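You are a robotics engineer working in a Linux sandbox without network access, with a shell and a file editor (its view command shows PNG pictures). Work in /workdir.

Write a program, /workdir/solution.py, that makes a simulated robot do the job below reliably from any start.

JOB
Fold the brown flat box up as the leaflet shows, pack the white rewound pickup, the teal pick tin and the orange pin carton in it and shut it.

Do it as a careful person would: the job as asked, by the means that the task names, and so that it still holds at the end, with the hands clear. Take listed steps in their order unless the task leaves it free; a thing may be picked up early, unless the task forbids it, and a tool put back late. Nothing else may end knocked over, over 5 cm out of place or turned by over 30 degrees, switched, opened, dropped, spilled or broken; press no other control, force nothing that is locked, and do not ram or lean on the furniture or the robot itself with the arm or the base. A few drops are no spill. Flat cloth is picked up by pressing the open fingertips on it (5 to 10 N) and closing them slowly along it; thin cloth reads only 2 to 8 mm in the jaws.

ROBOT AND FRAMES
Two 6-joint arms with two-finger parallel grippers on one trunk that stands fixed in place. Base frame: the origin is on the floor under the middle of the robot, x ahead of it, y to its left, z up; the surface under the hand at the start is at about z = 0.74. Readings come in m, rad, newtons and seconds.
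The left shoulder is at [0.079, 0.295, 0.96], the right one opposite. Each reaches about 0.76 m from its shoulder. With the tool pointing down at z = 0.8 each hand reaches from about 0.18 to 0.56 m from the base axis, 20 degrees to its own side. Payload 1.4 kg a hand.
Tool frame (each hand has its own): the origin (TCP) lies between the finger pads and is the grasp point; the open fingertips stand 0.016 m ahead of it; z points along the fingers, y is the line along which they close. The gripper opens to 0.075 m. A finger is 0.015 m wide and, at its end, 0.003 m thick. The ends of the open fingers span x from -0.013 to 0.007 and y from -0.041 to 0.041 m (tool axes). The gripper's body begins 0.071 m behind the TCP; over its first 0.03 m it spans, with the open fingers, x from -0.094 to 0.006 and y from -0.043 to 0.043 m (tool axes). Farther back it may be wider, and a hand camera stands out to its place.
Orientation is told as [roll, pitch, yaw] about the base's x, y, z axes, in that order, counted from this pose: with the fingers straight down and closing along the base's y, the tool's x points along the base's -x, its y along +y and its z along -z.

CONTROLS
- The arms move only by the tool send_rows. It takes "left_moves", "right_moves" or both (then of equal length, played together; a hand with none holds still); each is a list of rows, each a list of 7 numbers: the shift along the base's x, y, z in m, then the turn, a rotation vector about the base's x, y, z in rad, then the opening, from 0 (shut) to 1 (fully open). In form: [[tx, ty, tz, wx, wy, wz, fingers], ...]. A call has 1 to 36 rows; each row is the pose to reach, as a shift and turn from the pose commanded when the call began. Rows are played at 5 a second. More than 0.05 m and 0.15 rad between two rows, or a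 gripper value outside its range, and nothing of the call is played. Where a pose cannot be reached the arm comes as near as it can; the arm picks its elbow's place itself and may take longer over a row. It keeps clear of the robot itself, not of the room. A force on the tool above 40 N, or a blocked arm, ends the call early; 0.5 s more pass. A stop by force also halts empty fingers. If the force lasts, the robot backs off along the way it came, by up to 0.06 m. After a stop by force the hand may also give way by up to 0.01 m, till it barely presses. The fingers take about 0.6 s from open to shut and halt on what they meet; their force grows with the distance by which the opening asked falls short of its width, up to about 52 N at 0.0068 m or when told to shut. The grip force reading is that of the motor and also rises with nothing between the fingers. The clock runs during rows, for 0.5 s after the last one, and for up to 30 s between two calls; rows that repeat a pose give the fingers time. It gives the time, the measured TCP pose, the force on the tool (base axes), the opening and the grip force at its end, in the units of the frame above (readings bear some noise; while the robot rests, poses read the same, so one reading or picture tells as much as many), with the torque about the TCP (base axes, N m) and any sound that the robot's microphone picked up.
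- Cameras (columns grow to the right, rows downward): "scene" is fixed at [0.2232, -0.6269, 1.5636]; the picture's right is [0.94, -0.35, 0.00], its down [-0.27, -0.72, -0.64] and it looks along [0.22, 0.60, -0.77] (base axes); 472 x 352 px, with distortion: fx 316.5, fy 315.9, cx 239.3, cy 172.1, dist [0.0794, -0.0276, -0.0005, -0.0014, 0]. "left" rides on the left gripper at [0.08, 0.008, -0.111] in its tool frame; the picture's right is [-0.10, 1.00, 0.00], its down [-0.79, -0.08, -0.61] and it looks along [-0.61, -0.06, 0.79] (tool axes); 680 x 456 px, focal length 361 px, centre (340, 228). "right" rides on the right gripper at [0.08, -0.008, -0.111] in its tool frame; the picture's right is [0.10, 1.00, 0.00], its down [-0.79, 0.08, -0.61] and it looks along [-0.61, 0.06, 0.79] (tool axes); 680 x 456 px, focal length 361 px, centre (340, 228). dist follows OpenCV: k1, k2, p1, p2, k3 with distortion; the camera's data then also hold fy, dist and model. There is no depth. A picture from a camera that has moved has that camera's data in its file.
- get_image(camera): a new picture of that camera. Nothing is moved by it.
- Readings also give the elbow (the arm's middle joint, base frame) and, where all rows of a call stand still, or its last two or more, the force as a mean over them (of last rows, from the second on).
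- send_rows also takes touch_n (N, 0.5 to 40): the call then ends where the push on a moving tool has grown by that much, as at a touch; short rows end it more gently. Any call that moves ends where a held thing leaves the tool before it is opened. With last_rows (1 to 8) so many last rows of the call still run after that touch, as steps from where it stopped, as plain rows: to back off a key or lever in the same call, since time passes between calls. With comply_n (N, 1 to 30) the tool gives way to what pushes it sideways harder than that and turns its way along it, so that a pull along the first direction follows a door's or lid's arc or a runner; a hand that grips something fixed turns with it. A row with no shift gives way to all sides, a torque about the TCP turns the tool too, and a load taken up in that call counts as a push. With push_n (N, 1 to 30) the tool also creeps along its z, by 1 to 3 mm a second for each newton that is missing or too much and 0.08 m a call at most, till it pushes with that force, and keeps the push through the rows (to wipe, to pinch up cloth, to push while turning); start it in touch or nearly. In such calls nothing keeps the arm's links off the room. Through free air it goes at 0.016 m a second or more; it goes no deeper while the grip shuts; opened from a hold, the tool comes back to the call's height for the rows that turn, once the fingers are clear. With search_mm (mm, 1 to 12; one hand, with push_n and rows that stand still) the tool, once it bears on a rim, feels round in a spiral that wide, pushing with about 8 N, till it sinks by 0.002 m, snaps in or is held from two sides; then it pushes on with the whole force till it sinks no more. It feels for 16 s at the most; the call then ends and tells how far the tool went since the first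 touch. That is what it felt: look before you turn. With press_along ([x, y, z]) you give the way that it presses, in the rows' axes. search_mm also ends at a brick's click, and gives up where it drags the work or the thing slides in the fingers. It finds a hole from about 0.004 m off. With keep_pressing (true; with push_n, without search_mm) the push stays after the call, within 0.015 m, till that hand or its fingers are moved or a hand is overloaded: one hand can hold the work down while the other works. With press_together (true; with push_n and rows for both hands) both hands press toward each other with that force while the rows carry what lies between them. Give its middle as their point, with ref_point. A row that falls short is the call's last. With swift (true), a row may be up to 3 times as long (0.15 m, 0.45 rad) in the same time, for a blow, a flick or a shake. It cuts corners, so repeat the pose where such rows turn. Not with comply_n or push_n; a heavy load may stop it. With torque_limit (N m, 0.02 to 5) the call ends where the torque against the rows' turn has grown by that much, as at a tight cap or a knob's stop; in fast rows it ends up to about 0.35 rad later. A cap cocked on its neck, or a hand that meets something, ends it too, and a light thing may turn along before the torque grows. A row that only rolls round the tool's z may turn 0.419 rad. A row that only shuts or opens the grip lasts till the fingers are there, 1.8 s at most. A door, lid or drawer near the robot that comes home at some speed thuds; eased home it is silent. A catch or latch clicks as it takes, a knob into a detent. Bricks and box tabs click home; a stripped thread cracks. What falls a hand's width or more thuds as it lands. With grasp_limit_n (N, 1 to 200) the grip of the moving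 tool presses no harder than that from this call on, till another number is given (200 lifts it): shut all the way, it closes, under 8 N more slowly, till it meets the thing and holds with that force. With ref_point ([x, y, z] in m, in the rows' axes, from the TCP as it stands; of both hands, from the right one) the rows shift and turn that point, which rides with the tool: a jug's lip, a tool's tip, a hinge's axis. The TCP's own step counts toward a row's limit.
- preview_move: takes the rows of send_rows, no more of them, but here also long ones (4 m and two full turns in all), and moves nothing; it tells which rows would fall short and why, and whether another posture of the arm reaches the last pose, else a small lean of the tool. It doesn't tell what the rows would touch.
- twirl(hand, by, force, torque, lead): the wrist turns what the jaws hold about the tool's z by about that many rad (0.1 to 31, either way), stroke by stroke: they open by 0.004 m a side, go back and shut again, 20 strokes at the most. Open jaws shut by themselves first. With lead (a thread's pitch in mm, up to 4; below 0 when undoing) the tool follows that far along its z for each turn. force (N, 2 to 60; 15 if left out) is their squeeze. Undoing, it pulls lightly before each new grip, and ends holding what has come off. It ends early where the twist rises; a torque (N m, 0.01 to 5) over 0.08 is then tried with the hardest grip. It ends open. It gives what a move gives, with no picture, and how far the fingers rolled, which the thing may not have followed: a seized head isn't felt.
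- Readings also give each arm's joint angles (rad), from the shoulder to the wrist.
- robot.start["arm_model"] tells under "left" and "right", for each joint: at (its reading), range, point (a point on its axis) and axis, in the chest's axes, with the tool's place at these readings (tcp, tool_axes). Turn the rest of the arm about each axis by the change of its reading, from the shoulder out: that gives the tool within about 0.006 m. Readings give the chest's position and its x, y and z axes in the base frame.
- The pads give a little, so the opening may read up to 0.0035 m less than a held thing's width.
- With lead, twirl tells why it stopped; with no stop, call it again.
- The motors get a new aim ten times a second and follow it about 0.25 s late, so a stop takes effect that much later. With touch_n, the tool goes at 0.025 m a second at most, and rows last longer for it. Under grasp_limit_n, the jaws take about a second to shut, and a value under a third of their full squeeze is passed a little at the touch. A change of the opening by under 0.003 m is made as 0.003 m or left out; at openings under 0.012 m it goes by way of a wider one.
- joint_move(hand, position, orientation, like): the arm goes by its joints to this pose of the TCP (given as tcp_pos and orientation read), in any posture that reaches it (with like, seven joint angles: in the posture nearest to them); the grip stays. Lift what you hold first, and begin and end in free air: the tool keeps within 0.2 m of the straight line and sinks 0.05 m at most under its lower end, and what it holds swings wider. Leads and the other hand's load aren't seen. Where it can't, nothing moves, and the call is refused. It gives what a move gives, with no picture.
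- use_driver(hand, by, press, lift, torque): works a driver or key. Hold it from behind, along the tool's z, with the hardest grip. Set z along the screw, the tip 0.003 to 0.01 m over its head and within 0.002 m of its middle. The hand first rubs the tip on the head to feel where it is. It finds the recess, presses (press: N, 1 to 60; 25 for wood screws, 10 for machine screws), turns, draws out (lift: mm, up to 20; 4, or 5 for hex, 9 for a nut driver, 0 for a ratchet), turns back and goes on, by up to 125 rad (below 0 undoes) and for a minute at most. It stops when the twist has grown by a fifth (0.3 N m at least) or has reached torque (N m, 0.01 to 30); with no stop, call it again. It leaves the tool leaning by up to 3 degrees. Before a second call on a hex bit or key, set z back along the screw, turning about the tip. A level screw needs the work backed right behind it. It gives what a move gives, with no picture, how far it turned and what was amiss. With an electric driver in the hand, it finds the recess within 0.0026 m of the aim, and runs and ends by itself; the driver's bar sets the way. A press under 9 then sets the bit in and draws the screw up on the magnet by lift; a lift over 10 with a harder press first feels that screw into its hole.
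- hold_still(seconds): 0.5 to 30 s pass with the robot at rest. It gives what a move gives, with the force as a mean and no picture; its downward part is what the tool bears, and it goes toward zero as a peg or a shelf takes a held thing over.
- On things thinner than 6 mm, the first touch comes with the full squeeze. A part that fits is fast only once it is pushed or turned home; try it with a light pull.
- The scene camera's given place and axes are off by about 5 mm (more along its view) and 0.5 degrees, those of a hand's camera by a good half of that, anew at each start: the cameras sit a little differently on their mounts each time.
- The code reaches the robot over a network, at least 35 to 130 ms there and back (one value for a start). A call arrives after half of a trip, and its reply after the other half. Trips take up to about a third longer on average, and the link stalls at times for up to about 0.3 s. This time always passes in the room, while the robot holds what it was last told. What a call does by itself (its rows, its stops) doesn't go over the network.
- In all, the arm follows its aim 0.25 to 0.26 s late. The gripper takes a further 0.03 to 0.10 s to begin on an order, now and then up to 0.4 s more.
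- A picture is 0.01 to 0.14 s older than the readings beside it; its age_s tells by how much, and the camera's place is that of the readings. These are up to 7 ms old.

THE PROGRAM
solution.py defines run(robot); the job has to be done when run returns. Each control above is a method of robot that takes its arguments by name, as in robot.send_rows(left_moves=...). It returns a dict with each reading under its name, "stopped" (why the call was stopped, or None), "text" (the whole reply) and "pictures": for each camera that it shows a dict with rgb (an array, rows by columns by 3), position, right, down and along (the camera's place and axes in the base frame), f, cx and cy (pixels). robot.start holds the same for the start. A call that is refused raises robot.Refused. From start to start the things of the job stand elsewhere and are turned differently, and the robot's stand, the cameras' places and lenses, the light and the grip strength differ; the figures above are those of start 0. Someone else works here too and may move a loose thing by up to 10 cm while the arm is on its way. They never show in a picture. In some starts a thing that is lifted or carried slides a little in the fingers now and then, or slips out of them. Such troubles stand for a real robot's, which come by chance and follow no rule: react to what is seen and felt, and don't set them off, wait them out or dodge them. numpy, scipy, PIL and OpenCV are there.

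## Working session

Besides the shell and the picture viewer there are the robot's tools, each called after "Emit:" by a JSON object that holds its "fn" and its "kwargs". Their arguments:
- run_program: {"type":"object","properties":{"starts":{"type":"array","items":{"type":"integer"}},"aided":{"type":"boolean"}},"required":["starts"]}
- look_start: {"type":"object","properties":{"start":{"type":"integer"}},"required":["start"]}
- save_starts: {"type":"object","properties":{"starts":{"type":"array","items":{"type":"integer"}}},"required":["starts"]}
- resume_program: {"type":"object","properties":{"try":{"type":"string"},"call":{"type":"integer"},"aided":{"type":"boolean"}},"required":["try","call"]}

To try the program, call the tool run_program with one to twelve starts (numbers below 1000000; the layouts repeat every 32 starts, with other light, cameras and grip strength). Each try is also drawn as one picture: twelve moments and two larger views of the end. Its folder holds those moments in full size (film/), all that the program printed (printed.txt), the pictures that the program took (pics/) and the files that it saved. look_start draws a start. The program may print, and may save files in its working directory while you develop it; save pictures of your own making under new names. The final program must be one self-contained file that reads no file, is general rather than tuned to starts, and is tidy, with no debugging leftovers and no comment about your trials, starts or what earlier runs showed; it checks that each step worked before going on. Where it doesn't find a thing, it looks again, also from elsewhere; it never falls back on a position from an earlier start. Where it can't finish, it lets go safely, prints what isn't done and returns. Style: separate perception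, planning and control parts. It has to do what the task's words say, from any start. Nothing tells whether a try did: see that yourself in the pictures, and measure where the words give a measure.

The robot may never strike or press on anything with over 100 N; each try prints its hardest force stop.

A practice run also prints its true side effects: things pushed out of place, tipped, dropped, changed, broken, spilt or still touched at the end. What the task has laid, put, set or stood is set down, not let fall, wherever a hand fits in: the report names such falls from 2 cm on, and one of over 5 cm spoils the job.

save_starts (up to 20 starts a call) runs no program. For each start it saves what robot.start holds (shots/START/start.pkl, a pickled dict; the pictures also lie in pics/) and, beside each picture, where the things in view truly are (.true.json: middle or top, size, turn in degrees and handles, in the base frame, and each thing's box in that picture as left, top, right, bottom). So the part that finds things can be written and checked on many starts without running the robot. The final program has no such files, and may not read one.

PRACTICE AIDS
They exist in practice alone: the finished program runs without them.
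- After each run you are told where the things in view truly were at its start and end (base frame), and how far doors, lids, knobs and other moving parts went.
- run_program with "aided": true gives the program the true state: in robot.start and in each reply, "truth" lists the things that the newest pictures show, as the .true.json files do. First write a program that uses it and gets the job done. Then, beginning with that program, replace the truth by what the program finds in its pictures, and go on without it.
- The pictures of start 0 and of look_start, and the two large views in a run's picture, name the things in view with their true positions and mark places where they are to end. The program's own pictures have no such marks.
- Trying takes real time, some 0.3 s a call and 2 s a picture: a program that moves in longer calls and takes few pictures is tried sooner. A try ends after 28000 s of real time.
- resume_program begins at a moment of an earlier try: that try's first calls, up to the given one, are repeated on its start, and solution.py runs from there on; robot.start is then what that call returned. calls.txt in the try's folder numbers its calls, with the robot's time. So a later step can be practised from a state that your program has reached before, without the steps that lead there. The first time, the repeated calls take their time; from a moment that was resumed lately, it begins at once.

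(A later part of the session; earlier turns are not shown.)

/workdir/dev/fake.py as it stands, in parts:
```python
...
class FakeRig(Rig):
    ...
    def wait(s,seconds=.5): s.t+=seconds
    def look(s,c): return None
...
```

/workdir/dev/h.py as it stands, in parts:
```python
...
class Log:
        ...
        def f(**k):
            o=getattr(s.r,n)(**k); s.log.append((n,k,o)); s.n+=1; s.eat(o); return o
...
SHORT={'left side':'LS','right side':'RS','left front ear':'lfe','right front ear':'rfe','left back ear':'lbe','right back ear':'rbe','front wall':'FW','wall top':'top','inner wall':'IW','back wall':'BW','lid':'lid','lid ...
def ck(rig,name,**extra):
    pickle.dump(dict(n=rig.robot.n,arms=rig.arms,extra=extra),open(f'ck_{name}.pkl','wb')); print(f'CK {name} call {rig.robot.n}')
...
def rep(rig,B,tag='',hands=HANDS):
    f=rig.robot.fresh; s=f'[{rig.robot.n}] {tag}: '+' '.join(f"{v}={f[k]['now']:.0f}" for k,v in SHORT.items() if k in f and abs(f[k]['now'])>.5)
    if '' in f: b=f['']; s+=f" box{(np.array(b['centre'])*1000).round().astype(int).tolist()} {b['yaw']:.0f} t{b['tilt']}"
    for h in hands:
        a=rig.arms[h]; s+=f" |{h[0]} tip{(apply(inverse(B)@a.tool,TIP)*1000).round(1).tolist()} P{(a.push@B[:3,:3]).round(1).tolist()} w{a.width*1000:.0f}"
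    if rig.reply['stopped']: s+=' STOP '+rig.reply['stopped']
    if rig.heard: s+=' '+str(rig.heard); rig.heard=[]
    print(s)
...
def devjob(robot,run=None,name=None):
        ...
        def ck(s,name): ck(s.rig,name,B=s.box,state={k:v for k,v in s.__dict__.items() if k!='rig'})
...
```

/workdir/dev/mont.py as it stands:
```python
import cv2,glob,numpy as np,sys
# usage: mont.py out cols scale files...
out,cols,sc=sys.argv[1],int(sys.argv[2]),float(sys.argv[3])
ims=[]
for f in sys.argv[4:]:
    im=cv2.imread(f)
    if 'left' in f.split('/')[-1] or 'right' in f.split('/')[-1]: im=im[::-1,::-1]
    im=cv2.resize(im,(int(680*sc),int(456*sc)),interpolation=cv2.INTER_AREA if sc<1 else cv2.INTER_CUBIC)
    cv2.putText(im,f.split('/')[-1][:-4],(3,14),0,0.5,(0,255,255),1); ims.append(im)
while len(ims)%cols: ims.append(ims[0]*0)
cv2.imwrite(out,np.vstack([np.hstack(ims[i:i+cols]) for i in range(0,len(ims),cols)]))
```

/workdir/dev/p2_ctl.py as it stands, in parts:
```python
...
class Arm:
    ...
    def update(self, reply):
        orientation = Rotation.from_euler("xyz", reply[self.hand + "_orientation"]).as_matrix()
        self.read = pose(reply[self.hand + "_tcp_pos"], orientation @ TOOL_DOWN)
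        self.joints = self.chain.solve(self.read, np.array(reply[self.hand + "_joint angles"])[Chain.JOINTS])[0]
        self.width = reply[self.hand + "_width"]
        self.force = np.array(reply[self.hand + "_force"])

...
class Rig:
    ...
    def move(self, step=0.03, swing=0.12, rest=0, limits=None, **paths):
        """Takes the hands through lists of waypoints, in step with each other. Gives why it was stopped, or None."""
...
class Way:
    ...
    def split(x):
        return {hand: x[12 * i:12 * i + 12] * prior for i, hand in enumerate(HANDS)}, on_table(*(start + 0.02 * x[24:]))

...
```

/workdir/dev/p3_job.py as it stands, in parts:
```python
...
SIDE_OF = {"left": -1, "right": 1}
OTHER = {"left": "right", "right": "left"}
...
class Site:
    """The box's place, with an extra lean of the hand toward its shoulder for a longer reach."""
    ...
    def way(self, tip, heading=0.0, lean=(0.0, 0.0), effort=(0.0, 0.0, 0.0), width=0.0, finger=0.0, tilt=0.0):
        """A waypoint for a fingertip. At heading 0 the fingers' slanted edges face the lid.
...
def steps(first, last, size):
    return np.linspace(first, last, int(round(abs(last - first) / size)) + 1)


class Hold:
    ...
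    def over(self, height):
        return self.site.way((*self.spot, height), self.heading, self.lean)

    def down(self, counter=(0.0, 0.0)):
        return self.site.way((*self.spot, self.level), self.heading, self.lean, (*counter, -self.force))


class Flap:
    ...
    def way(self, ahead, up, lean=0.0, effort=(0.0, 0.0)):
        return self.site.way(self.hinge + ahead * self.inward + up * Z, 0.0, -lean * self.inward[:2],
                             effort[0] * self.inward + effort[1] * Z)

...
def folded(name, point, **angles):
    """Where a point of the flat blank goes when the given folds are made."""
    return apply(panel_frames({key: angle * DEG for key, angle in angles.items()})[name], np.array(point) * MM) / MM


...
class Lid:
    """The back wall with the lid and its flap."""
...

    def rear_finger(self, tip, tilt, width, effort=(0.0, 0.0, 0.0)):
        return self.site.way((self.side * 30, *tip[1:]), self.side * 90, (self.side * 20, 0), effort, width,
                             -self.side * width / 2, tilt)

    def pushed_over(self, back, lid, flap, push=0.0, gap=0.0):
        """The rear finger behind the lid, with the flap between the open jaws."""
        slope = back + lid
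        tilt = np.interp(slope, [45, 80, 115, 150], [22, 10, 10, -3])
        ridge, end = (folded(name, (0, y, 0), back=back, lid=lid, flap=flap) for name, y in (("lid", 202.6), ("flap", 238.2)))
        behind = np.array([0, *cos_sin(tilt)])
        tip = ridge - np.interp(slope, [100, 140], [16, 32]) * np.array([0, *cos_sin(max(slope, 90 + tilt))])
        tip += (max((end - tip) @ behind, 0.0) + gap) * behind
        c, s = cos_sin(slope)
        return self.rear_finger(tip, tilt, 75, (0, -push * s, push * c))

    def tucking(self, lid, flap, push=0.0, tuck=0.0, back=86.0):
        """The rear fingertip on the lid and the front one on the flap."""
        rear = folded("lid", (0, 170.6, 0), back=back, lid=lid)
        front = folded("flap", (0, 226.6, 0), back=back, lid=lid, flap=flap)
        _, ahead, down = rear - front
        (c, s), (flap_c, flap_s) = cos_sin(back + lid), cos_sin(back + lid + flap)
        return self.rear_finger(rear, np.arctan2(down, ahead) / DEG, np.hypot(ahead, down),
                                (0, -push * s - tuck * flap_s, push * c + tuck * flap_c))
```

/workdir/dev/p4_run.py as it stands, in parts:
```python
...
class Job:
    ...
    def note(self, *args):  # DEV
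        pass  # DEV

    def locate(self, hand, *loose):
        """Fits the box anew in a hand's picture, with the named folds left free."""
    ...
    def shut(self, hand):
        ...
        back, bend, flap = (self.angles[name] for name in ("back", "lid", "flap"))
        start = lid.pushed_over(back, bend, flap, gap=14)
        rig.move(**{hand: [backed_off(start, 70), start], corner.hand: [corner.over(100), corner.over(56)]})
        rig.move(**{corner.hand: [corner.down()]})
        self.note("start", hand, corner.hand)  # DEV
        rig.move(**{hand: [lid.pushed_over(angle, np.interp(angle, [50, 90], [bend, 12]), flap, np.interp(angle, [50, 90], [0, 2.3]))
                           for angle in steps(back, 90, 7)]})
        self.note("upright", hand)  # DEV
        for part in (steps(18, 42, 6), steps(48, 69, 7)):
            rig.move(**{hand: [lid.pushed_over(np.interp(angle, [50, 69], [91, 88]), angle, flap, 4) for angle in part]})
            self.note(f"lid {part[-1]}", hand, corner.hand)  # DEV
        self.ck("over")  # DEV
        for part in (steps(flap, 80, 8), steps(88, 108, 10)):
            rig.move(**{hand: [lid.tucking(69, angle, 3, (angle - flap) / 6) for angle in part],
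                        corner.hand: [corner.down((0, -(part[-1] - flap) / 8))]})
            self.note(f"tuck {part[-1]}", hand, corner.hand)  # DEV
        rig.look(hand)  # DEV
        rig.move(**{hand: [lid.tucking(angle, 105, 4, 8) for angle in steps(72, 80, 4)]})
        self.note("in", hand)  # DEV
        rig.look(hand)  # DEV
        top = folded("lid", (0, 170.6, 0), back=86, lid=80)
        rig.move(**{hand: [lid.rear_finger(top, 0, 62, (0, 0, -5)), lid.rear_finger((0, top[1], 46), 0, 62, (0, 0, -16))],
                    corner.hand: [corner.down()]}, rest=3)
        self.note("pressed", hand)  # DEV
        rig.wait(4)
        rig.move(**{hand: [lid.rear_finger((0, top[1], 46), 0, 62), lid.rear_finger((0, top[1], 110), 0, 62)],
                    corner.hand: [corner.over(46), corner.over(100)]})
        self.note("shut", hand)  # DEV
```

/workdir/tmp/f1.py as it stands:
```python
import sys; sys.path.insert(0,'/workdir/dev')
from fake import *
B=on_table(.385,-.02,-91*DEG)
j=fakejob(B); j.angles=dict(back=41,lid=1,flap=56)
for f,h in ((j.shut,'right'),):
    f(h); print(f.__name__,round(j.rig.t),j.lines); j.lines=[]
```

Emit:
{"fn": "resume_program", "kwargs": {"try": "043_start23", "call": 129, "aided": true}}

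```text
start 23: the program ran to its end; ended at 404 s after 16 calls; force stops 0; side effects: flat box lid is still touched; picture: runs/044_start23/film.png
truly, at the start (base frame, m): brown flat box middle [0.388, -0.02, 0.741], turned -92.0 degrees; white rewound pickup middle [0.276, 0.185, 0.749], turned 19.0 degrees; brown flat box inside top [0.39, -0.02, 0.743], turned -92.0 degrees; teal pick tin middle [0.32, -0.238, 0.748], turned 25.0 degrees; orange pin carton middle [0.537, -0.254, 0.748], turned -43.0 degrees; brown flat box left front ear middle [0.311, 0.1, 0.741], turned to -0.0 degrees (shut 90.0, open 0.0); brown flat box inner wall middle [0.261, -0.016, 0.741], turned to -0.0 degrees (shut 90.0, open 0.0); brown flat box wall top middle [0.285, -0.017, 0.741], turned to -0.0 degrees (shut 90.0, open 0.0); brown flat box front wall middle [0.31, -0.018, 0.741], turned to -0.0 degrees (shut 90.0, open 0.0); brown flat box left side middle [0.392, 0.098, 0.741], turned to 0.0 degrees (shut 90.0, open 0.0); brown flat box right front ear middle [0.304, -0.136, 0.741], turned to -0.0 degrees (shut 90.0, open 0.0); brown flat box right side middle [0.384, -0.138, 0.741], turned to 0.0 degrees (shut 90.0, open 0.0); brown flat box left back ear middle [0.469, 0.095, 0.741], turned to 0.0 degrees (shut 90.0, open 0.0); brown flat box back wall middle [0.466, -0.023, 0.741], turned to -0.0 degrees (shut 90.0, open 0.0); brown flat box right back ear middle [0.462, -0.14, 0.741], turned to 0.0 degrees (shut 90.0, open 0.0); small valve middle [0.358, -0.379, 0.778], turned -90.0 degrees
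truly, at the end (base frame, m): brown flat box middle [0.387, -0.018, 0.742], turned -87.0 degrees; white rewound pickup middle [0.276, 0.185, 0.749], turned 19.0 degrees; brown flat box inside top [0.389, -0.018, 0.743], turned -87.0 degrees; teal pick tin middle [0.32, -0.238, 0.748], turned 25.0 degrees; orange pin carton middle [0.537, -0.254, 0.748], turned -43.0 degrees; brown flat box lid flap middle [0.362, -0.019, 0.862], turned to -3.2 degrees (shut 90.0, open 0.0); brown flat box left lid wing middle [0.397, 0.072, 0.807], turned to 100.4 degrees (shut 90.0, open 0.0); brown flat box lid middle [0.413, -0.017, 0.817], turned to 62.1 degrees (shut 90.0, open 0.0); brown flat box wall top middle [0.333, -0.021, 0.784], turned to 95.0 degrees (shut 90.0, open 0.0); brown flat box right lid wing middle [0.406, -0.109, 0.807], turned to 90.9 degrees (shut 90.0, open 0.0); brown flat box left side middle [0.382, 0.079, 0.763], turned to 89.9 degrees (shut 90.0, open 0.0); brown flat box inner wall middle [0.337, -0.02, 0.763], turned to 84.0 degrees (shut 90.0, open 0.0); brown flat box front wall middle [0.33, -0.021, 0.763], turned to 89.3 degrees (shut 90.0, open 0.0); brown flat box right side middle [0.392, -0.114, 0.763], turned to 89.8 degrees (shut 90.0, open 0.0); brown flat box left back ear middle [0.437, 0.057, 0.763], turned to 88.7 degrees (shut 90.0, open 0.0); brown flat box right back ear middle [0.444, -0.087, 0.763], turned to 88.7 degrees (shut 90.0, open 0.0)
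truly, parts that move: brown flat box left front ear turns from 90 (shut) to 0 (open) degrees: -0 at the start, -0 to -0 on the way, -0 at the end; brown flat box inner wall turns from 90 (shut) to 0 (open) degrees: -0 at the start, -0 to 99.8 on the way, 84 at the end; brown flat box wall top turns from 90 (shut) to 0 (open) degrees: -0 at the start, -0 to 95.2 on the way, 95 at the end; brown flat box front wall turns from 90 (shut) to 0 (open) degrees: -0 at the start, -0 to 90.6 on the way, 89.3 at the end; brown flat box left side turns from 90 (shut) to 0 (open) degrees: 0 at the start, 0 to 90 on the way, 89.9 at the end; brown flat box right front ear turns from 90 (shut) to 0 (open) degrees: -0 at the start, -0 to 89.5 on the way, 89.5 at the end; brown flat box right side turns from 90 (shut) to 0 (open) degrees: 0 at the start, 0 to 90.1 on the way, 89.8 at the end; brown flat box left back ear turns from 90 (shut) to 0 (open) degrees: 0 at the start, 0 to 90.1 on the way, 88.7 at the end
  fit 199 0.81 [3.  0.6 0.9] -0.1 {'back': 42, 'lid': -3, 'flap': 62}
[132] start: LS=90 lbe=85 rbe=85 FW=91 top=94 IW=85 BW=38 flap=56 lw=101 rw=91 box[388, -24, 741] -91 t0 |r tip[30.2, 160.1, 73.6] P[0.4, -0.8, 0.9] w72 |l tip[-94.0, -59.9, 37.9] P[-2.0, -0.4, -14.0] w0
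[133] upright: LS=90 RS=90 lbe=90 rbe=90 FW=91 top=94 IW=85 lid=12 flap=56 lw=101 rw=91 box[388, -24, 742] -91 t0 |r tip[29.8, 1.2, 121.0] P[0.7, -2.2, 1.2] w72
[134] lid 42.0: LS=90 RS=90 lbe=90 rbe=90 FW=91 top=94 IW=85 lid=50 flap=55 lw=101 rw=91 box[388, -25, 741] -91 t0 |r tip[31.8, -38.3, 93.0] P[0.9, -2.1, 1.5] w72 |l tip[-93.3, -59.6, 38.9] P[-1.4, -0.2, -15.3] w0
[135] lid 69.0: LS=90 RS=90 lbe=90 rbe=90 FW=91 top=94 IW=85 lid=72 flap=55 lw=101 rw=91 box[388, -25, 741] -91 t0 |r tip[32.3, -50.7, 72.2] P[0.6, -0.2, -0.3] w72 |l tip[-93.2, -59.5, 39.0] P[-1.7, -0.3, -15.2] w0
CK over call 135
[136] tuck 80.0: LS=90 RS=90 rbe=89 FW=91 top=94 IW=85 BW=88 lid=74 flap=63 lw=101 rw=91 box[388, -25, 741] -91 t0 |r tip[33.8, -31.8, 67.7] P[0.2, 1.8, -1.0] w45 |l tip[-93.1, -62.1, 38.3] P[-3.1, -2.6, -13.9] w0
[137] tuck 108.0: LS=90 RS=90 lbe=89 rbe=89 FW=89 top=94 IW=85 lid=76 flap=73 lw=101 rw=91 box[402, -16, 742] -81 t0 |r tip[32.4, -10.4, 73.3] P[-0.8, 2.8, -1.9] w36 |l tip[-92.2, -66.0, 37.7] P[-4.4, -5.1, -13.3] w0
[139] in: LS=90 RS=90 rfe=90 lbe=89 FW=89 top=95 IW=84 lid=78 flap=73 lw=101 rw=91 box[406, -13, 741] -78 t0 |r tip[32.4, -7.1, 68.7] P[-3.0, 5.9, -10.2] w36
[141] pressed: LS=90 RS=90 rfe=90 lbe=89 FW=89 top=95 IW=84 lid=94 flap=-39 lw=101 rw=91 box[406, -13, 741] -78 t0 |r tip[34.4, -35.5, 40.7] P[0.2, -2.4, -8.2] w62
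[143] shut: LS=90 RS=90 rfe=90 lbe=89 FW=89 top=95 IW=84 lid=62 flap=-3 lw=100 rw=91 box[387, -18, 742] -87 t0 |r tip[29.7, -37.7, 108.3] P[-0.1, -0.6, 1.5] w62
[144] end: LS=90 RS=90 rfe=90 lbe=89 FW=89 top=95 IW=84 lid=62 flap=-3 lw=100 rw=91 box[387, -18, 742] -87 t0
```

```bash
cd /workdir; ls runs/044_start23/pics; python dev/mont.py tmp/m.png 2 0.8 runs/044_start23/pics/*_right.png
```

```text
172_right.json
172_right.png
181_right.json
181_right.png
183_right.json
183_right.png
189_right.json
189_right.png
```

View /workdir/tmp/m.png

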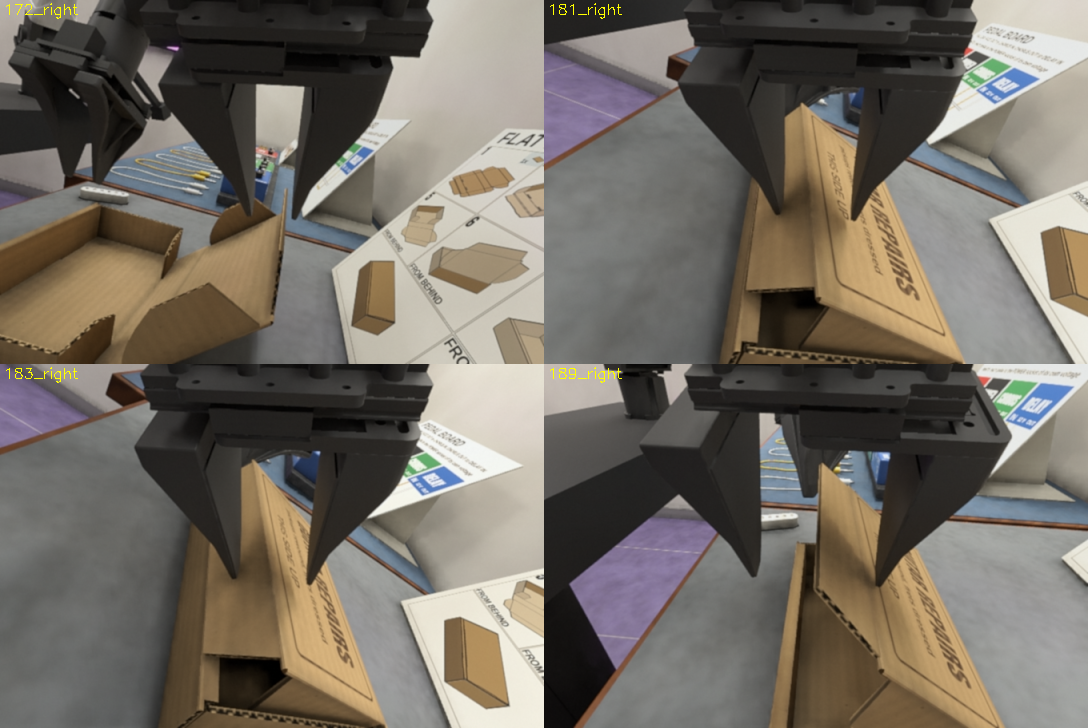

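```bash
cd /workdir; python - <<'E'
p='/workdir/dev/p3_job.py'; s=open(p).read()
a=s.index("    def rear_finger"); b=s.index("    def pushed_over")
s=s[:a]+'''    def rear_finger(self, tip, tilt, width, effort=(0.0, 0.0, 0.0)):
        return self.site.way((self.side * 12, *tip[1:]), self.side * 90, (self.side * 22, 0), effort, width,
                             -self.side * width / 2, tilt)

    def backing(self, x, y, z, push=0.0):
        """The other hand's shut fingers behind the back wall."""
        return self.site.way((-self.side * x, y, z), 0, (-self.side * 36, 0), (0, -push, 0))

'''+s[b:]
s=s.replace("tuck=0.0, back=86.0)","tuck=0.0, back=90.0)").replace("(0, 226.6, 0)","(0, 229.6, 0)")
s=s.replace("tilt = np.interp(slope, [45, 80, 115, 150], [22, 10, 10, -3])","tilt = np.interp(slope, [45, 80, 115, 150], [22, 10, 10, 0])")
open(p,'w').write(s)
p='/workdir/dev/p4_run.py'; s=open(p).read()
a=s.index("        for part in (steps(18, 42, 6)"); b=s.index("        top = folded(")
s=s[:a]+'''        rig.move(**{hand: [lid.pushed_over(90, angle, flap, 1.5) for angle in steps(18, 60, 6)]})
        self.note("over", hand, corner.hand)  # DEV
        rig.move(**{corner.hand: [corner.over(46), corner.over(62), lid.backing(150, -40, 75), lid.backing(150, 75, 75),
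                                  lid.backing(0, 78, 60), lid.backing(0, 76, 20), lid.backing(0, 64, 20)]})
        self.note("behind", hand, corner.hand)  # DEV
        self.ck("over")  # DEV
        self.tuck(hand)

    def tuck(self, hand):
        rig, site, side = self.rig, Site(self.box), SIDE_OF[hand]
        lid, flap, backer = Lid(site, hand), self.angles["flap"], OTHER[hand]

        def force(angle):
            return np.interp(angle, [flap, 100], [1, 11])

        for part in (steps(flap - 6, 80, 8), steps(88, 110, 8)):
            rig.move(**{hand: [lid.tucking(60, angle, 0, force(angle)) for angle in part],
                        backer: [lid.backing(0, 63.6, 20, force(angle)) for angle in part]})
            self.note(f"tuck {part[-1]}", hand, backer)  # DEV
        rig.look(hand)  # DEV
        for part in (steps(64, 70, 3), steps(73, 79, 3)):
            rig.move(**{hand: [lid.tucking(angle, 110, 2, 11) for angle in part]})
            self.note("in", hand, backer)  # DEV
        rig.look(hand)  # DEV
'''+s[b:]
s=s.replace('top = folded("lid", (0, 170.6, 0), back=86, lid=80)','top = folded("lid", (0, 170.6, 0), back=90, lid=78)')
s=s.replace('''                    corner.hand: [corner.down()]}, rest=3)
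        self.note("pressed"''','''                    backer: [lid.backing(0, 63.6, 20, 2)]}, rest=3)
        self.note("pressed"''')
s=s.replace("corner.hand: [corner.over(46), corner.over(100)]})\n        self.note(\"shut\"","backer: [lid.backing(0, 76, 20), lid.backing(30, 76, 80)]})\n        self.note(\"shut\"")
open(p,'w').write(s)
p='/workdir/dev/h.py'; s=open(p).read()
s=s.replace("if k in f and abs(f[k]['now'])>.5)","if k in f and abs(f[k]['now'])>.5 and v not in HIDE)").replace("def ck(rig","HIDE=set()\ndef ck(rig",1)
open(p,'w').write(s)
E
python tmp/f1.py
cat > solution.py <<'E'
import sys; sys.path.insert(0,'/workdir/dev')
from h import *
from p3_job import *
HIDE.update('LS RS lfe rfe lbe rbe FW top IW lw rw'.split())
@main
def run(robot):
    j=devjob(robot,'043_start23','flap'); j.angles['back']=42
    j.locate('right','back','lid','flap'); j.angles.update(flap=56,lid=0)
    j.shut('right'); j.rig.wait(10); j.note('end'); j.rig.look('right')
E
```

```text
shut 32 []
```

Emit:
{"fn": "resume_program", "kwargs": {"try": "043_start23", "call": 129, "aided": true}}

```text
start 23: the program ran to its end; ended at 413 s after 17 calls; force stops 0; side effects: flat box lid is still touched; picture: runs/045_start23/film.png
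truly, at the start (base frame, m): brown flat box middle [0.388, -0.02, 0.741], turned -92.0 degrees; white rewound pickup middle [0.276, 0.185, 0.749], turned 19.0 degrees; brown flat box inside top [0.39, -0.02, 0.743], turned -92.0 degrees; teal pick tin middle [0.32, -0.238, 0.748], turned 25.0 degrees; orange pin carton middle [0.537, -0.254, 0.748], turned -43.0 degrees; brown flat box left front ear middle [0.311, 0.1, 0.741], turned to -0.0 degrees (shut 90.0, open 0.0); brown flat box inner wall middle [0.261, -0.016, 0.741], turned to -0.0 degrees (shut 90.0, open 0.0); brown flat box wall top middle [0.285, -0.017, 0.741], turned to -0.0 degrees (shut 90.0, open 0.0); brown flat box front wall middle [0.31, -0.018, 0.741], turned to -0.0 degrees (shut 90.0, open 0.0); brown flat box left side middle [0.392, 0.098, 0.741], turned to 0.0 degrees (shut 90.0, open 0.0); brown flat box right front ear middle [0.304, -0.136, 0.741], turned to -0.0 degrees (shut 90.0, open 0.0); brown flat box right side middle [0.384, -0.138, 0.741], turned to 0.0 degrees (shut 90.0, open 0.0); brown flat box left back ear middle [0.469, 0.095, 0.741], turned to 0.0 degrees (shut 90.0, open 0.0); brown flat box back wall middle [0.466, -0.023, 0.741], turned to -0.0 degrees (shut 90.0, open 0.0); brown flat box right back ear middle [0.462, -0.14, 0.741], turned to 0.0 degrees (shut 90.0, open 0.0); small valve middle [0.358, -0.379, 0.778], turned -90.0 degrees
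truly, at the end (base frame, m): brown flat box middle [0.305, -0.025, 0.741], turned -100.0 degrees; white rewound pickup middle [0.276, 0.185, 0.749], turned 19.0 degrees; brown flat box inside top [0.307, -0.025, 0.743], turned -100.0 degrees; teal pick tin middle [0.32, -0.238, 0.748], turned 25.0 degrees; orange pin carton middle [0.537, -0.254, 0.748], turned -43.0 degrees; brown flat box lid flap middle [0.357, -0.034, 0.879], turned to 86.4 degrees (shut 90.0, open 0.0); brown flat box lid middle [0.379, -0.038, 0.829], turned to 39.5 degrees (shut 90.0, open 0.0); brown flat box right lid wing middle [0.347, -0.126, 0.83], turned to 90.3 degrees (shut 90.0, open 0.0); brown flat box back wall middle [0.373, -0.037, 0.76], turned to 56.3 degrees (shut 90.0, open 0.0); brown flat box left back ear middle [0.372, 0.036, 0.763], turned to 87.1 degrees (shut 90.0, open 0.0); brown flat box right back ear middle [0.346, -0.106, 0.763], turned to 87.0 degrees (shut 90.0, open 0.0); brown flat box wall top middle [0.253, -0.015, 0.785], turned to 81.8 degrees (shut 90.0, open 0.0); brown flat box inner wall middle [0.256, -0.016, 0.764], turned to 97.1 degrees (shut 90.0, open 0.0); brown flat box right side middle [0.288, -0.12, 0.763], turned to 89.7 degrees (shut 90.0, open 0.0); brown flat box front wall middle [0.249, -0.015, 0.763], turned to 89.4 degrees (shut 90.0, open 0.0); brown flat box left side middle [0.323, 0.07, 0.763], turned to 89.9 degrees (shut 90.0, open 0.0)
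truly, parts that move: brown flat box left front ear turns from 90 (shut) to 0 (open) degrees: -0 at the start, -0 to 90 on the way, 90 at the end; brown flat box inner wall turns from 90 (shut) to 0 (open) degrees: -0 at the start, -0 to 98 on the way, 97.1 at the end; brown flat box wall top turns from 90 (shut) to 0 (open) degrees: -0 at the start, -0 to 81.8 on the way, 81.8 at the end; brown flat box front wall turns from 90 (shut) to 0 (open) degrees: -0 at the start, -0 to 90.6 on the way, 89.4 at the end; brown flat box left side turns from 90 (shut) to 0 (open) degrees: 0 at the start, 0 to 89.9 on the way, 89.9 at the end; brown flat box right front ear turns from 90 (shut) to 0 (open) degrees: -0 at the start, -0 to -0 on the way, -0 at the end; brown flat box right side turns from 90 (shut) to 0 (open) degrees: 0 at the start, 0 to 89.7 on the way, 89.7 at the end; brown flat box left back ear turns from 90 (shut) to 0 (open) degrees: 0 at the start, 0 to 90.3 on the way, 87.1 at the end
  fit 197 0.78 [2.7 0.4 0.7] -0.0 {'back': 43, 'lid': -4, 'flap': 62}
[132] start: BW=41 flap=56 box[388, -24, 742] -91 t0 |r tip[12.0, 156.8, 78.8] P[0.5, -1.0, 1.0] w72 |l tip[-95.0, -62.3, 38.2] P[1.9, 1.0, -17.4] w0
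[133] upright: BW=91 lid=12 flap=56 box[388, -25, 742] -91 t0 |r tip[12.1, 1.3, 120.9] P[0.4, -1.8, 0.5] w72
[134] over: lid=57 flap=55 box[388, -25, 741] -91 t0 |r tip[10.8, -38.5, 82.5] P[-0.3, -2.0, -1.1] w72 |l tip[-94.2, -62.0, 38.5] P[0.2, 0.4, -16.5] w0
[135] behind: BW=91 lid=58 flap=55 box[387, -29, 741] -91 t0 |r tip[12.0, -39.7, 81.8] P[-0.4, -1.7, -0.8] w72 |l tip[-1.2, 63.4, 20.2] P[1.2, 0.4, -1.6] w0
CK over call 135
[136] tuck 80.0: BW=88 lid=58 flap=104 box[381, -29, 741] -91 t0 |r tip[13.1, -22.5, 78.4] P[0.0, 0.0, 0.0] w47 |l tip[1.4, 57.4, 21.9] P[0.0, 0.0, 0.0] w0 STOP stopped in row 6 (right hand): the held thing left the tool; the commanded pose is now the measured one
[137] tuck 110.0: BW=80 lid=48 flap=163 box[358, -31, 741] -87 t0 |r tip[13.1, 4.8, 86.7] P[-0.6, 2.2, 1.2] w37 |l tip[0.4, 32.7, 20.3] P[-0.3, -2.6, -0.4] w0
[139] in: BW=79 lid=46 flap=145 box[351, -31, 741] -87 t0 |r tip[11.9, -1.4, 77.5] P[-0.3, 1.1, 0.3] w36 |l tip[-0.4, 28.1, 20.6] P[0.4, -1.3, -0.5] w0
[140] in: BW=78 lid=46 flap=87 box[346, -31, 741] -88 t0 |r tip[9.9, -2.0, 70.8] P[0.5, -2.5, 1.7] w36 |l tip[-0.6, 24.3, 21.4] P[0.4, -0.3, -0.8] w0
[142] pressed: BW=56 lid=67 flap=98 box[346, -33, 741] -88 t0 |r tip[12.6, -10.1, 46.5] P[1.0, -9.2, -5.2] w62
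[144] shut: BW=56 lid=40 flap=86 box[305, -25, 741] -100 t0 |r tip[14.9, -40.4, 108.7] P[0.3, -1.3, 2.8] w61
[145] end: BW=56 lid=40 flap=86 box[305, -25, 741] -100 t0
```

```bash
cd /workdir; cat > solution.py <<'E'
import sys; sys.path.insert(0,'/workdir/dev')
from h import *
from p3_job import *
HIDE.update('LS RS lfe rfe lbe rbe FW top IW lw rw'.split())
@main
def run(robot):
    j=devjob(robot,'045_start23','over'); hand='right'; backer='left'
    rig, site = j.rig, Site(j.box); lid=Lid(site,hand)
    rig.move(left=[lid.backing(0,80,20)])
    for a in (50,62,74,86,96,106):
        rig.move(right=[lid.tucking(60,a)],step=.01); j.note(f'tuck {a} g{rig.reply["right_gripper_force"]}',hand)
    rig.look(hand); j.ck('bent')
    for a in (65,70,74,78):
        rig.move(right=[lid.tucking(a,106)],step=.01); j.note(f'in {a} g{rig.reply["right_gripper_force"]}',hand)
    rig.look(hand); j.ck('in')
    top = folded("lid", (0, 170.6, 0), back=90, lid=78)
    rig.move(right=[lid.tucking(78,85),lid.rear_finger(top, 8, 60)]); j.note('opened',hand)
    rig.move(right=[lid.rear_finger((0, top[1], 46), 0, 62, (0, 0, -10))],rest=2); j.note('pressed',hand)
    rig.look(hand)
    rig.wait(4)
    rig.move(right=[lid.rear_finger((0, top[1], 46), 0, 62),lid.rear_finger((0, top[1], 100), 0, 62)]); j.note('off',hand)
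    j.rig.wait(10); j.note('end'); j.rig.look('right')
E
```

```text
(no output)
```

Emit:
{"fn": "resume_program", "kwargs": {"try": "045_start23", "call": 135, "aided": true}}

```text
start 23: the program ran to its end; ended at 416 s after 20 calls; force stops 0; side effects: flat box lid is still touched; picture: runs/046_start23/film.png
truly, at the start (base frame, m): brown flat box middle [0.388, -0.02, 0.741], turned -92.0 degrees; white rewound pickup middle [0.276, 0.185, 0.749], turned 19.0 degrees; brown flat box inside top [0.39, -0.02, 0.743], turned -92.0 degrees; teal pick tin middle [0.32, -0.238, 0.748], turned 25.0 degrees; orange pin carton middle [0.537, -0.254, 0.748], turned -43.0 degrees; brown flat box left front ear middle [0.311, 0.1, 0.741], turned to -0.0 degrees (shut 90.0, open 0.0); brown flat box inner wall middle [0.261, -0.016, 0.741], turned to -0.0 degrees (shut 90.0, open 0.0); brown flat box wall top middle [0.285, -0.017, 0.741], turned to -0.0 degrees (shut 90.0, open 0.0); brown flat box front wall middle [0.31, -0.018, 0.741], turned to -0.0 degrees (shut 90.0, open 0.0); brown flat box left side middle [0.392, 0.098, 0.741], turned to 0.0 degrees (shut 90.0, open 0.0); brown flat box right front ear middle [0.304, -0.136, 0.741], turned to -0.0 degrees (shut 90.0, open 0.0); brown flat box right side middle [0.384, -0.138, 0.741], turned to 0.0 degrees (shut 90.0, open 0.0); brown flat box left back ear middle [0.469, 0.095, 0.741], turned to 0.0 degrees (shut 90.0, open 0.0); brown flat box back wall middle [0.466, -0.023, 0.741], turned to -0.0 degrees (shut 90.0, open 0.0); brown flat box right back ear middle [0.462, -0.14, 0.741], turned to 0.0 degrees (shut 90.0, open 0.0); small valve middle [0.358, -0.379,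 0.778], turned -90.0 degrees
truly, at the end (base frame, m): brown flat box middle [0.385, -0.029, 0.741], turned -97.0 degrees; white rewound pickup middle [0.276, 0.185, 0.749], turned 19.0 degrees; brown flat box inside top [0.387, -0.029, 0.743], turned -97.0 degrees; teal pick tin middle [0.32, -0.238, 0.748], turned 25.0 degrees; orange pin carton middle [0.537, -0.254, 0.748], turned -43.0 degrees; brown flat box lid flap middle [0.355, -0.026, 0.858], turned to -5.6 degrees (shut 90.0, open 0.0); brown flat box back wall middle [0.445, -0.036, 0.763], turned to 79.6 degrees (shut 90.0, open 0.0); brown flat box left back ear middle [0.447, 0.037, 0.763], turned to 88.8 degrees (shut 90.0, open 0.0); brown flat box wall top middle [0.332, -0.023, 0.785], turned to 82.0 degrees (shut 90.0, open 0.0); brown flat box lid middle [0.408, -0.032, 0.815], turned to 63.3 degrees (shut 90.0, open 0.0); brown flat box inner wall middle [0.336, -0.023, 0.764], turned to 96.9 degrees (shut 90.0, open 0.0); brown flat box front wall middle [0.329, -0.022, 0.763], turned to 89.4 degrees (shut 90.0, open 0.0); brown flat box right back ear middle [0.43, -0.107, 0.763], turned to 88.8 degrees (shut 90.0, open 0.0); brown flat box right lid wing middle [0.387, -0.122, 0.804], turned to 90.9 degrees (shut 90.0, open 0.0); brown flat box left lid wing middle [0.407, 0.058, 0.804], turned to 100.7 degrees (shut 90.0, open 0.0); brown flat box left side middle [0.396, 0.067, 0.763], turned to 89.9 degrees (shut 90.0, open 0.0)
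truly, parts that move: brown flat box left front ear turns from 90 (shut) to 0 (open) degrees: -0 at the start, -0 to 90.1 on the way, 89.5 at the end; brown flat box inner wall turns from 90 (shut) to 0 (open) degrees: -0 at the start, -0 to 98 on the way, 96.9 at the end; brown flat box wall top turns from 90 (shut) to 0 (open) degrees: -0 at the start, -0 to 82 on the way, 82 at the end; brown flat box front wall turns from 90 (shut) to 0 (open) degrees: -0 at the start, -0 to 90.6 on the way, 89.4 at the end; brown flat box left side turns from 90 (shut) to 0 (open) degrees: 0 at the start, 0 to 89.9 on the way, 89.9 at the end; brown flat box right front ear turns from 90 (shut) to 0 (open) degrees: -0 at the start, -0 to -0 on the way, -0 at the end; brown flat box right side turns from 90 (shut) to 0 (open) degrees: 0 at the start, 0 to 89.7 on the way, 89.7 at the end; brown flat box left back ear turns from 90 (shut) to 0 (open) degrees: 0 at the start, 0 to 90.1 on the way, 88.8 at the end
[137] tuck 50 g10.2: BW=77 lid=62 flap=74 box[383, -28, 741] -91 t0 |r tip[11.3, -19.7, 90.4] P[-1.8, -3.0, -3.9] w57
[138] tuck 62 g0.1: BW=86 lid=63 flap=70 box[383, -28, 741] -91 t0 |r tip[11.2, -30.3, 82.6] P[0.0, 0.0, 0.0] w51 STOP stopped in row 1 (right hand): the held thing left the tool; the commanded pose is now the measured one
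[139] tuck 74 g0.2: BW=87 lid=66 flap=71 box[383, -28, 741] -91 t0 |r tip[12.5, -31.5, 79.7] P[-0.0, 1.0, -0.8] w48
[140] tuck 86 g0.4: BW=87 lid=68 flap=71 box[388, -28, 741] -91 t0 |r tip[12.4, -29.2, 77.2] P[0.2, 0.7, 0.1] w46
[141] tuck 96 g0.1: BW=87 lid=69 flap=70 box[393, -28, 741] -91 t0 |r tip[12.7, -26.9, 75.8] P[0.3, 1.0, -0.1] w42
[142] tuck 106 g0.1: BW=86 lid=71 flap=70 box[399, -28, 741] -90 t0 |r tip[12.1, -23.7, 75.6] P[0.1, 1.0, -0.8] w38
CK bent call 143
[144] in 65 g0.1: BW=86 lid=75 flap=70 box[400, -28, 741] -90 t0 |r tip[12.4, -25.6, 68.6] P[-0.6, 1.8, -1.7] w38
[145] in 70 g0.0: BW=87 lid=78 flap=69 box[401, -28, 742] -90 t0 |r tip[12.4, -26.8, 62.3] P[-0.8, 1.8, -2.4] w38
[146] in 74 g0.1: BW=87 lid=80 flap=64 box[402, -27, 741] -90 t0 |r tip[12.5, -27.5, 58.9] P[-2.9, 6.2, -8.3] w38
[147] in 78 g0.2: BW=91 lid=78 flap=65 box[408, -26, 741] -91 t0 |r tip[10.5, -26.3, 55.6] P[-3.4, 7.9, -10.9] w38
CK in call 148
[149] opened: BW=91 lid=77 flap=56 box[406, -26, 741] -91 t0 |r tip[9.2, -36.8, 59.2] P[0.7, -1.4, 0.3] w60
[150] pressed: BW=87 lid=92 flap=-24 box[405, -27, 741] -91 t0 |r tip[12.4, -38.9, 44.6] P[0.4, -1.7, -6.7] w62
[153] off: BW=80 lid=64 flap=-6 box[386, -29, 741] -96 t0 |r tip[13.2, -41.1, 98.7] P[0.8, -1.0, 2.8] w62
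[154] end: BW=80 lid=63 flap=-6 box[385, -29, 741] -97 t0
```

```bash
cd /workdir; ls dev; wc -l dev/*.py; cat solution.py
```

```text
__pycache__
ba.py
base.py
cal1.py
clear.py
col.py
fake.py
flat.py
g1.py
h.py
k1.py
lg.py
m0.py
m1.py
m2.py
mont.py
p0_geo.py
p1_vis.py
p2_ctl.py
p3_job.py
p4_run.py
r1.py
stiff.py
t_find.py
top.py
trace.py
zoom.py
   29 dev/ba.py
   65 dev/base.py
   22 dev/cal1.py
   27 dev/clear.py
   14 dev/col.py
   35 dev/fake.py
   66 dev/flat.py
   17 dev/g1.py
   83 dev/h.py
   13 dev/k1.py
    6 dev/lg.py
   21 dev/m0.py
    9 dev/m1.py
   15 dev/m2.py
   11 dev/mont.py
  196 dev/p0_geo.py
  221 dev/p1_vis.py
  215 dev/p2_ctl.py
  244 dev/p3_job.py
  241 dev/p4_run.py
   16 dev/r1.py
   29 dev/stiff.py
   15 dev/t_find.py
   19 dev/top.py
    9 dev/trace.py
    8 dev/zoom.py
 1646 total
import sys; sys.path.insert(0,'/workdir/dev')
from h import *
from p3_job import *
HIDE.update('LS RS lfe rfe lbe rbe FW top IW lw rw'.split())
@main
def run(robot):
    j=devjob(robot,'045_start23','over'); hand='right'; backer='left'
    rig, site = j.rig, Site(j.box); lid=Lid(site,hand)
    rig.move(left=[lid.backing(0,80,20)])
    for a in (50,62,74,86,96,106):
        rig.move(right=[lid.tucking(60,a)],step=.01); j.note(f'tuck {a} g{rig.reply["right_gripper_force"]}',hand)
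    rig.look(hand); j.ck('bent')
    for a in (65,70,74,78):
        rig.move(right=[lid.tucking(a,106)],step=.01); j.note(f'in {a} g{rig.reply["right_gripper_force"]}',hand)
    rig.look(hand); j.ck('in')
    top = folded("lid", (0, 170.6, 0), back=90, lid=78)
    rig.move(right=[lid.tucking(78,85),lid.rear_finger(top, 8, 60)]); j.note('opened',hand)
    rig.move(right=[lid.rear_finger((0, top[1], 46), 0, 62, (0, 0, -10))],rest=2); j.note('pressed',hand)
    rig.look(hand)
    rig.wait(4)
    rig.move(right=[lid.rear_finger((0, top[1], 46), 0, 62),lid.rear_finger((0, top[1], 100), 0, 62)]); j.note('off',hand)
    j.rig.wait(10); j.note('end'); j.rig.look('right')
```

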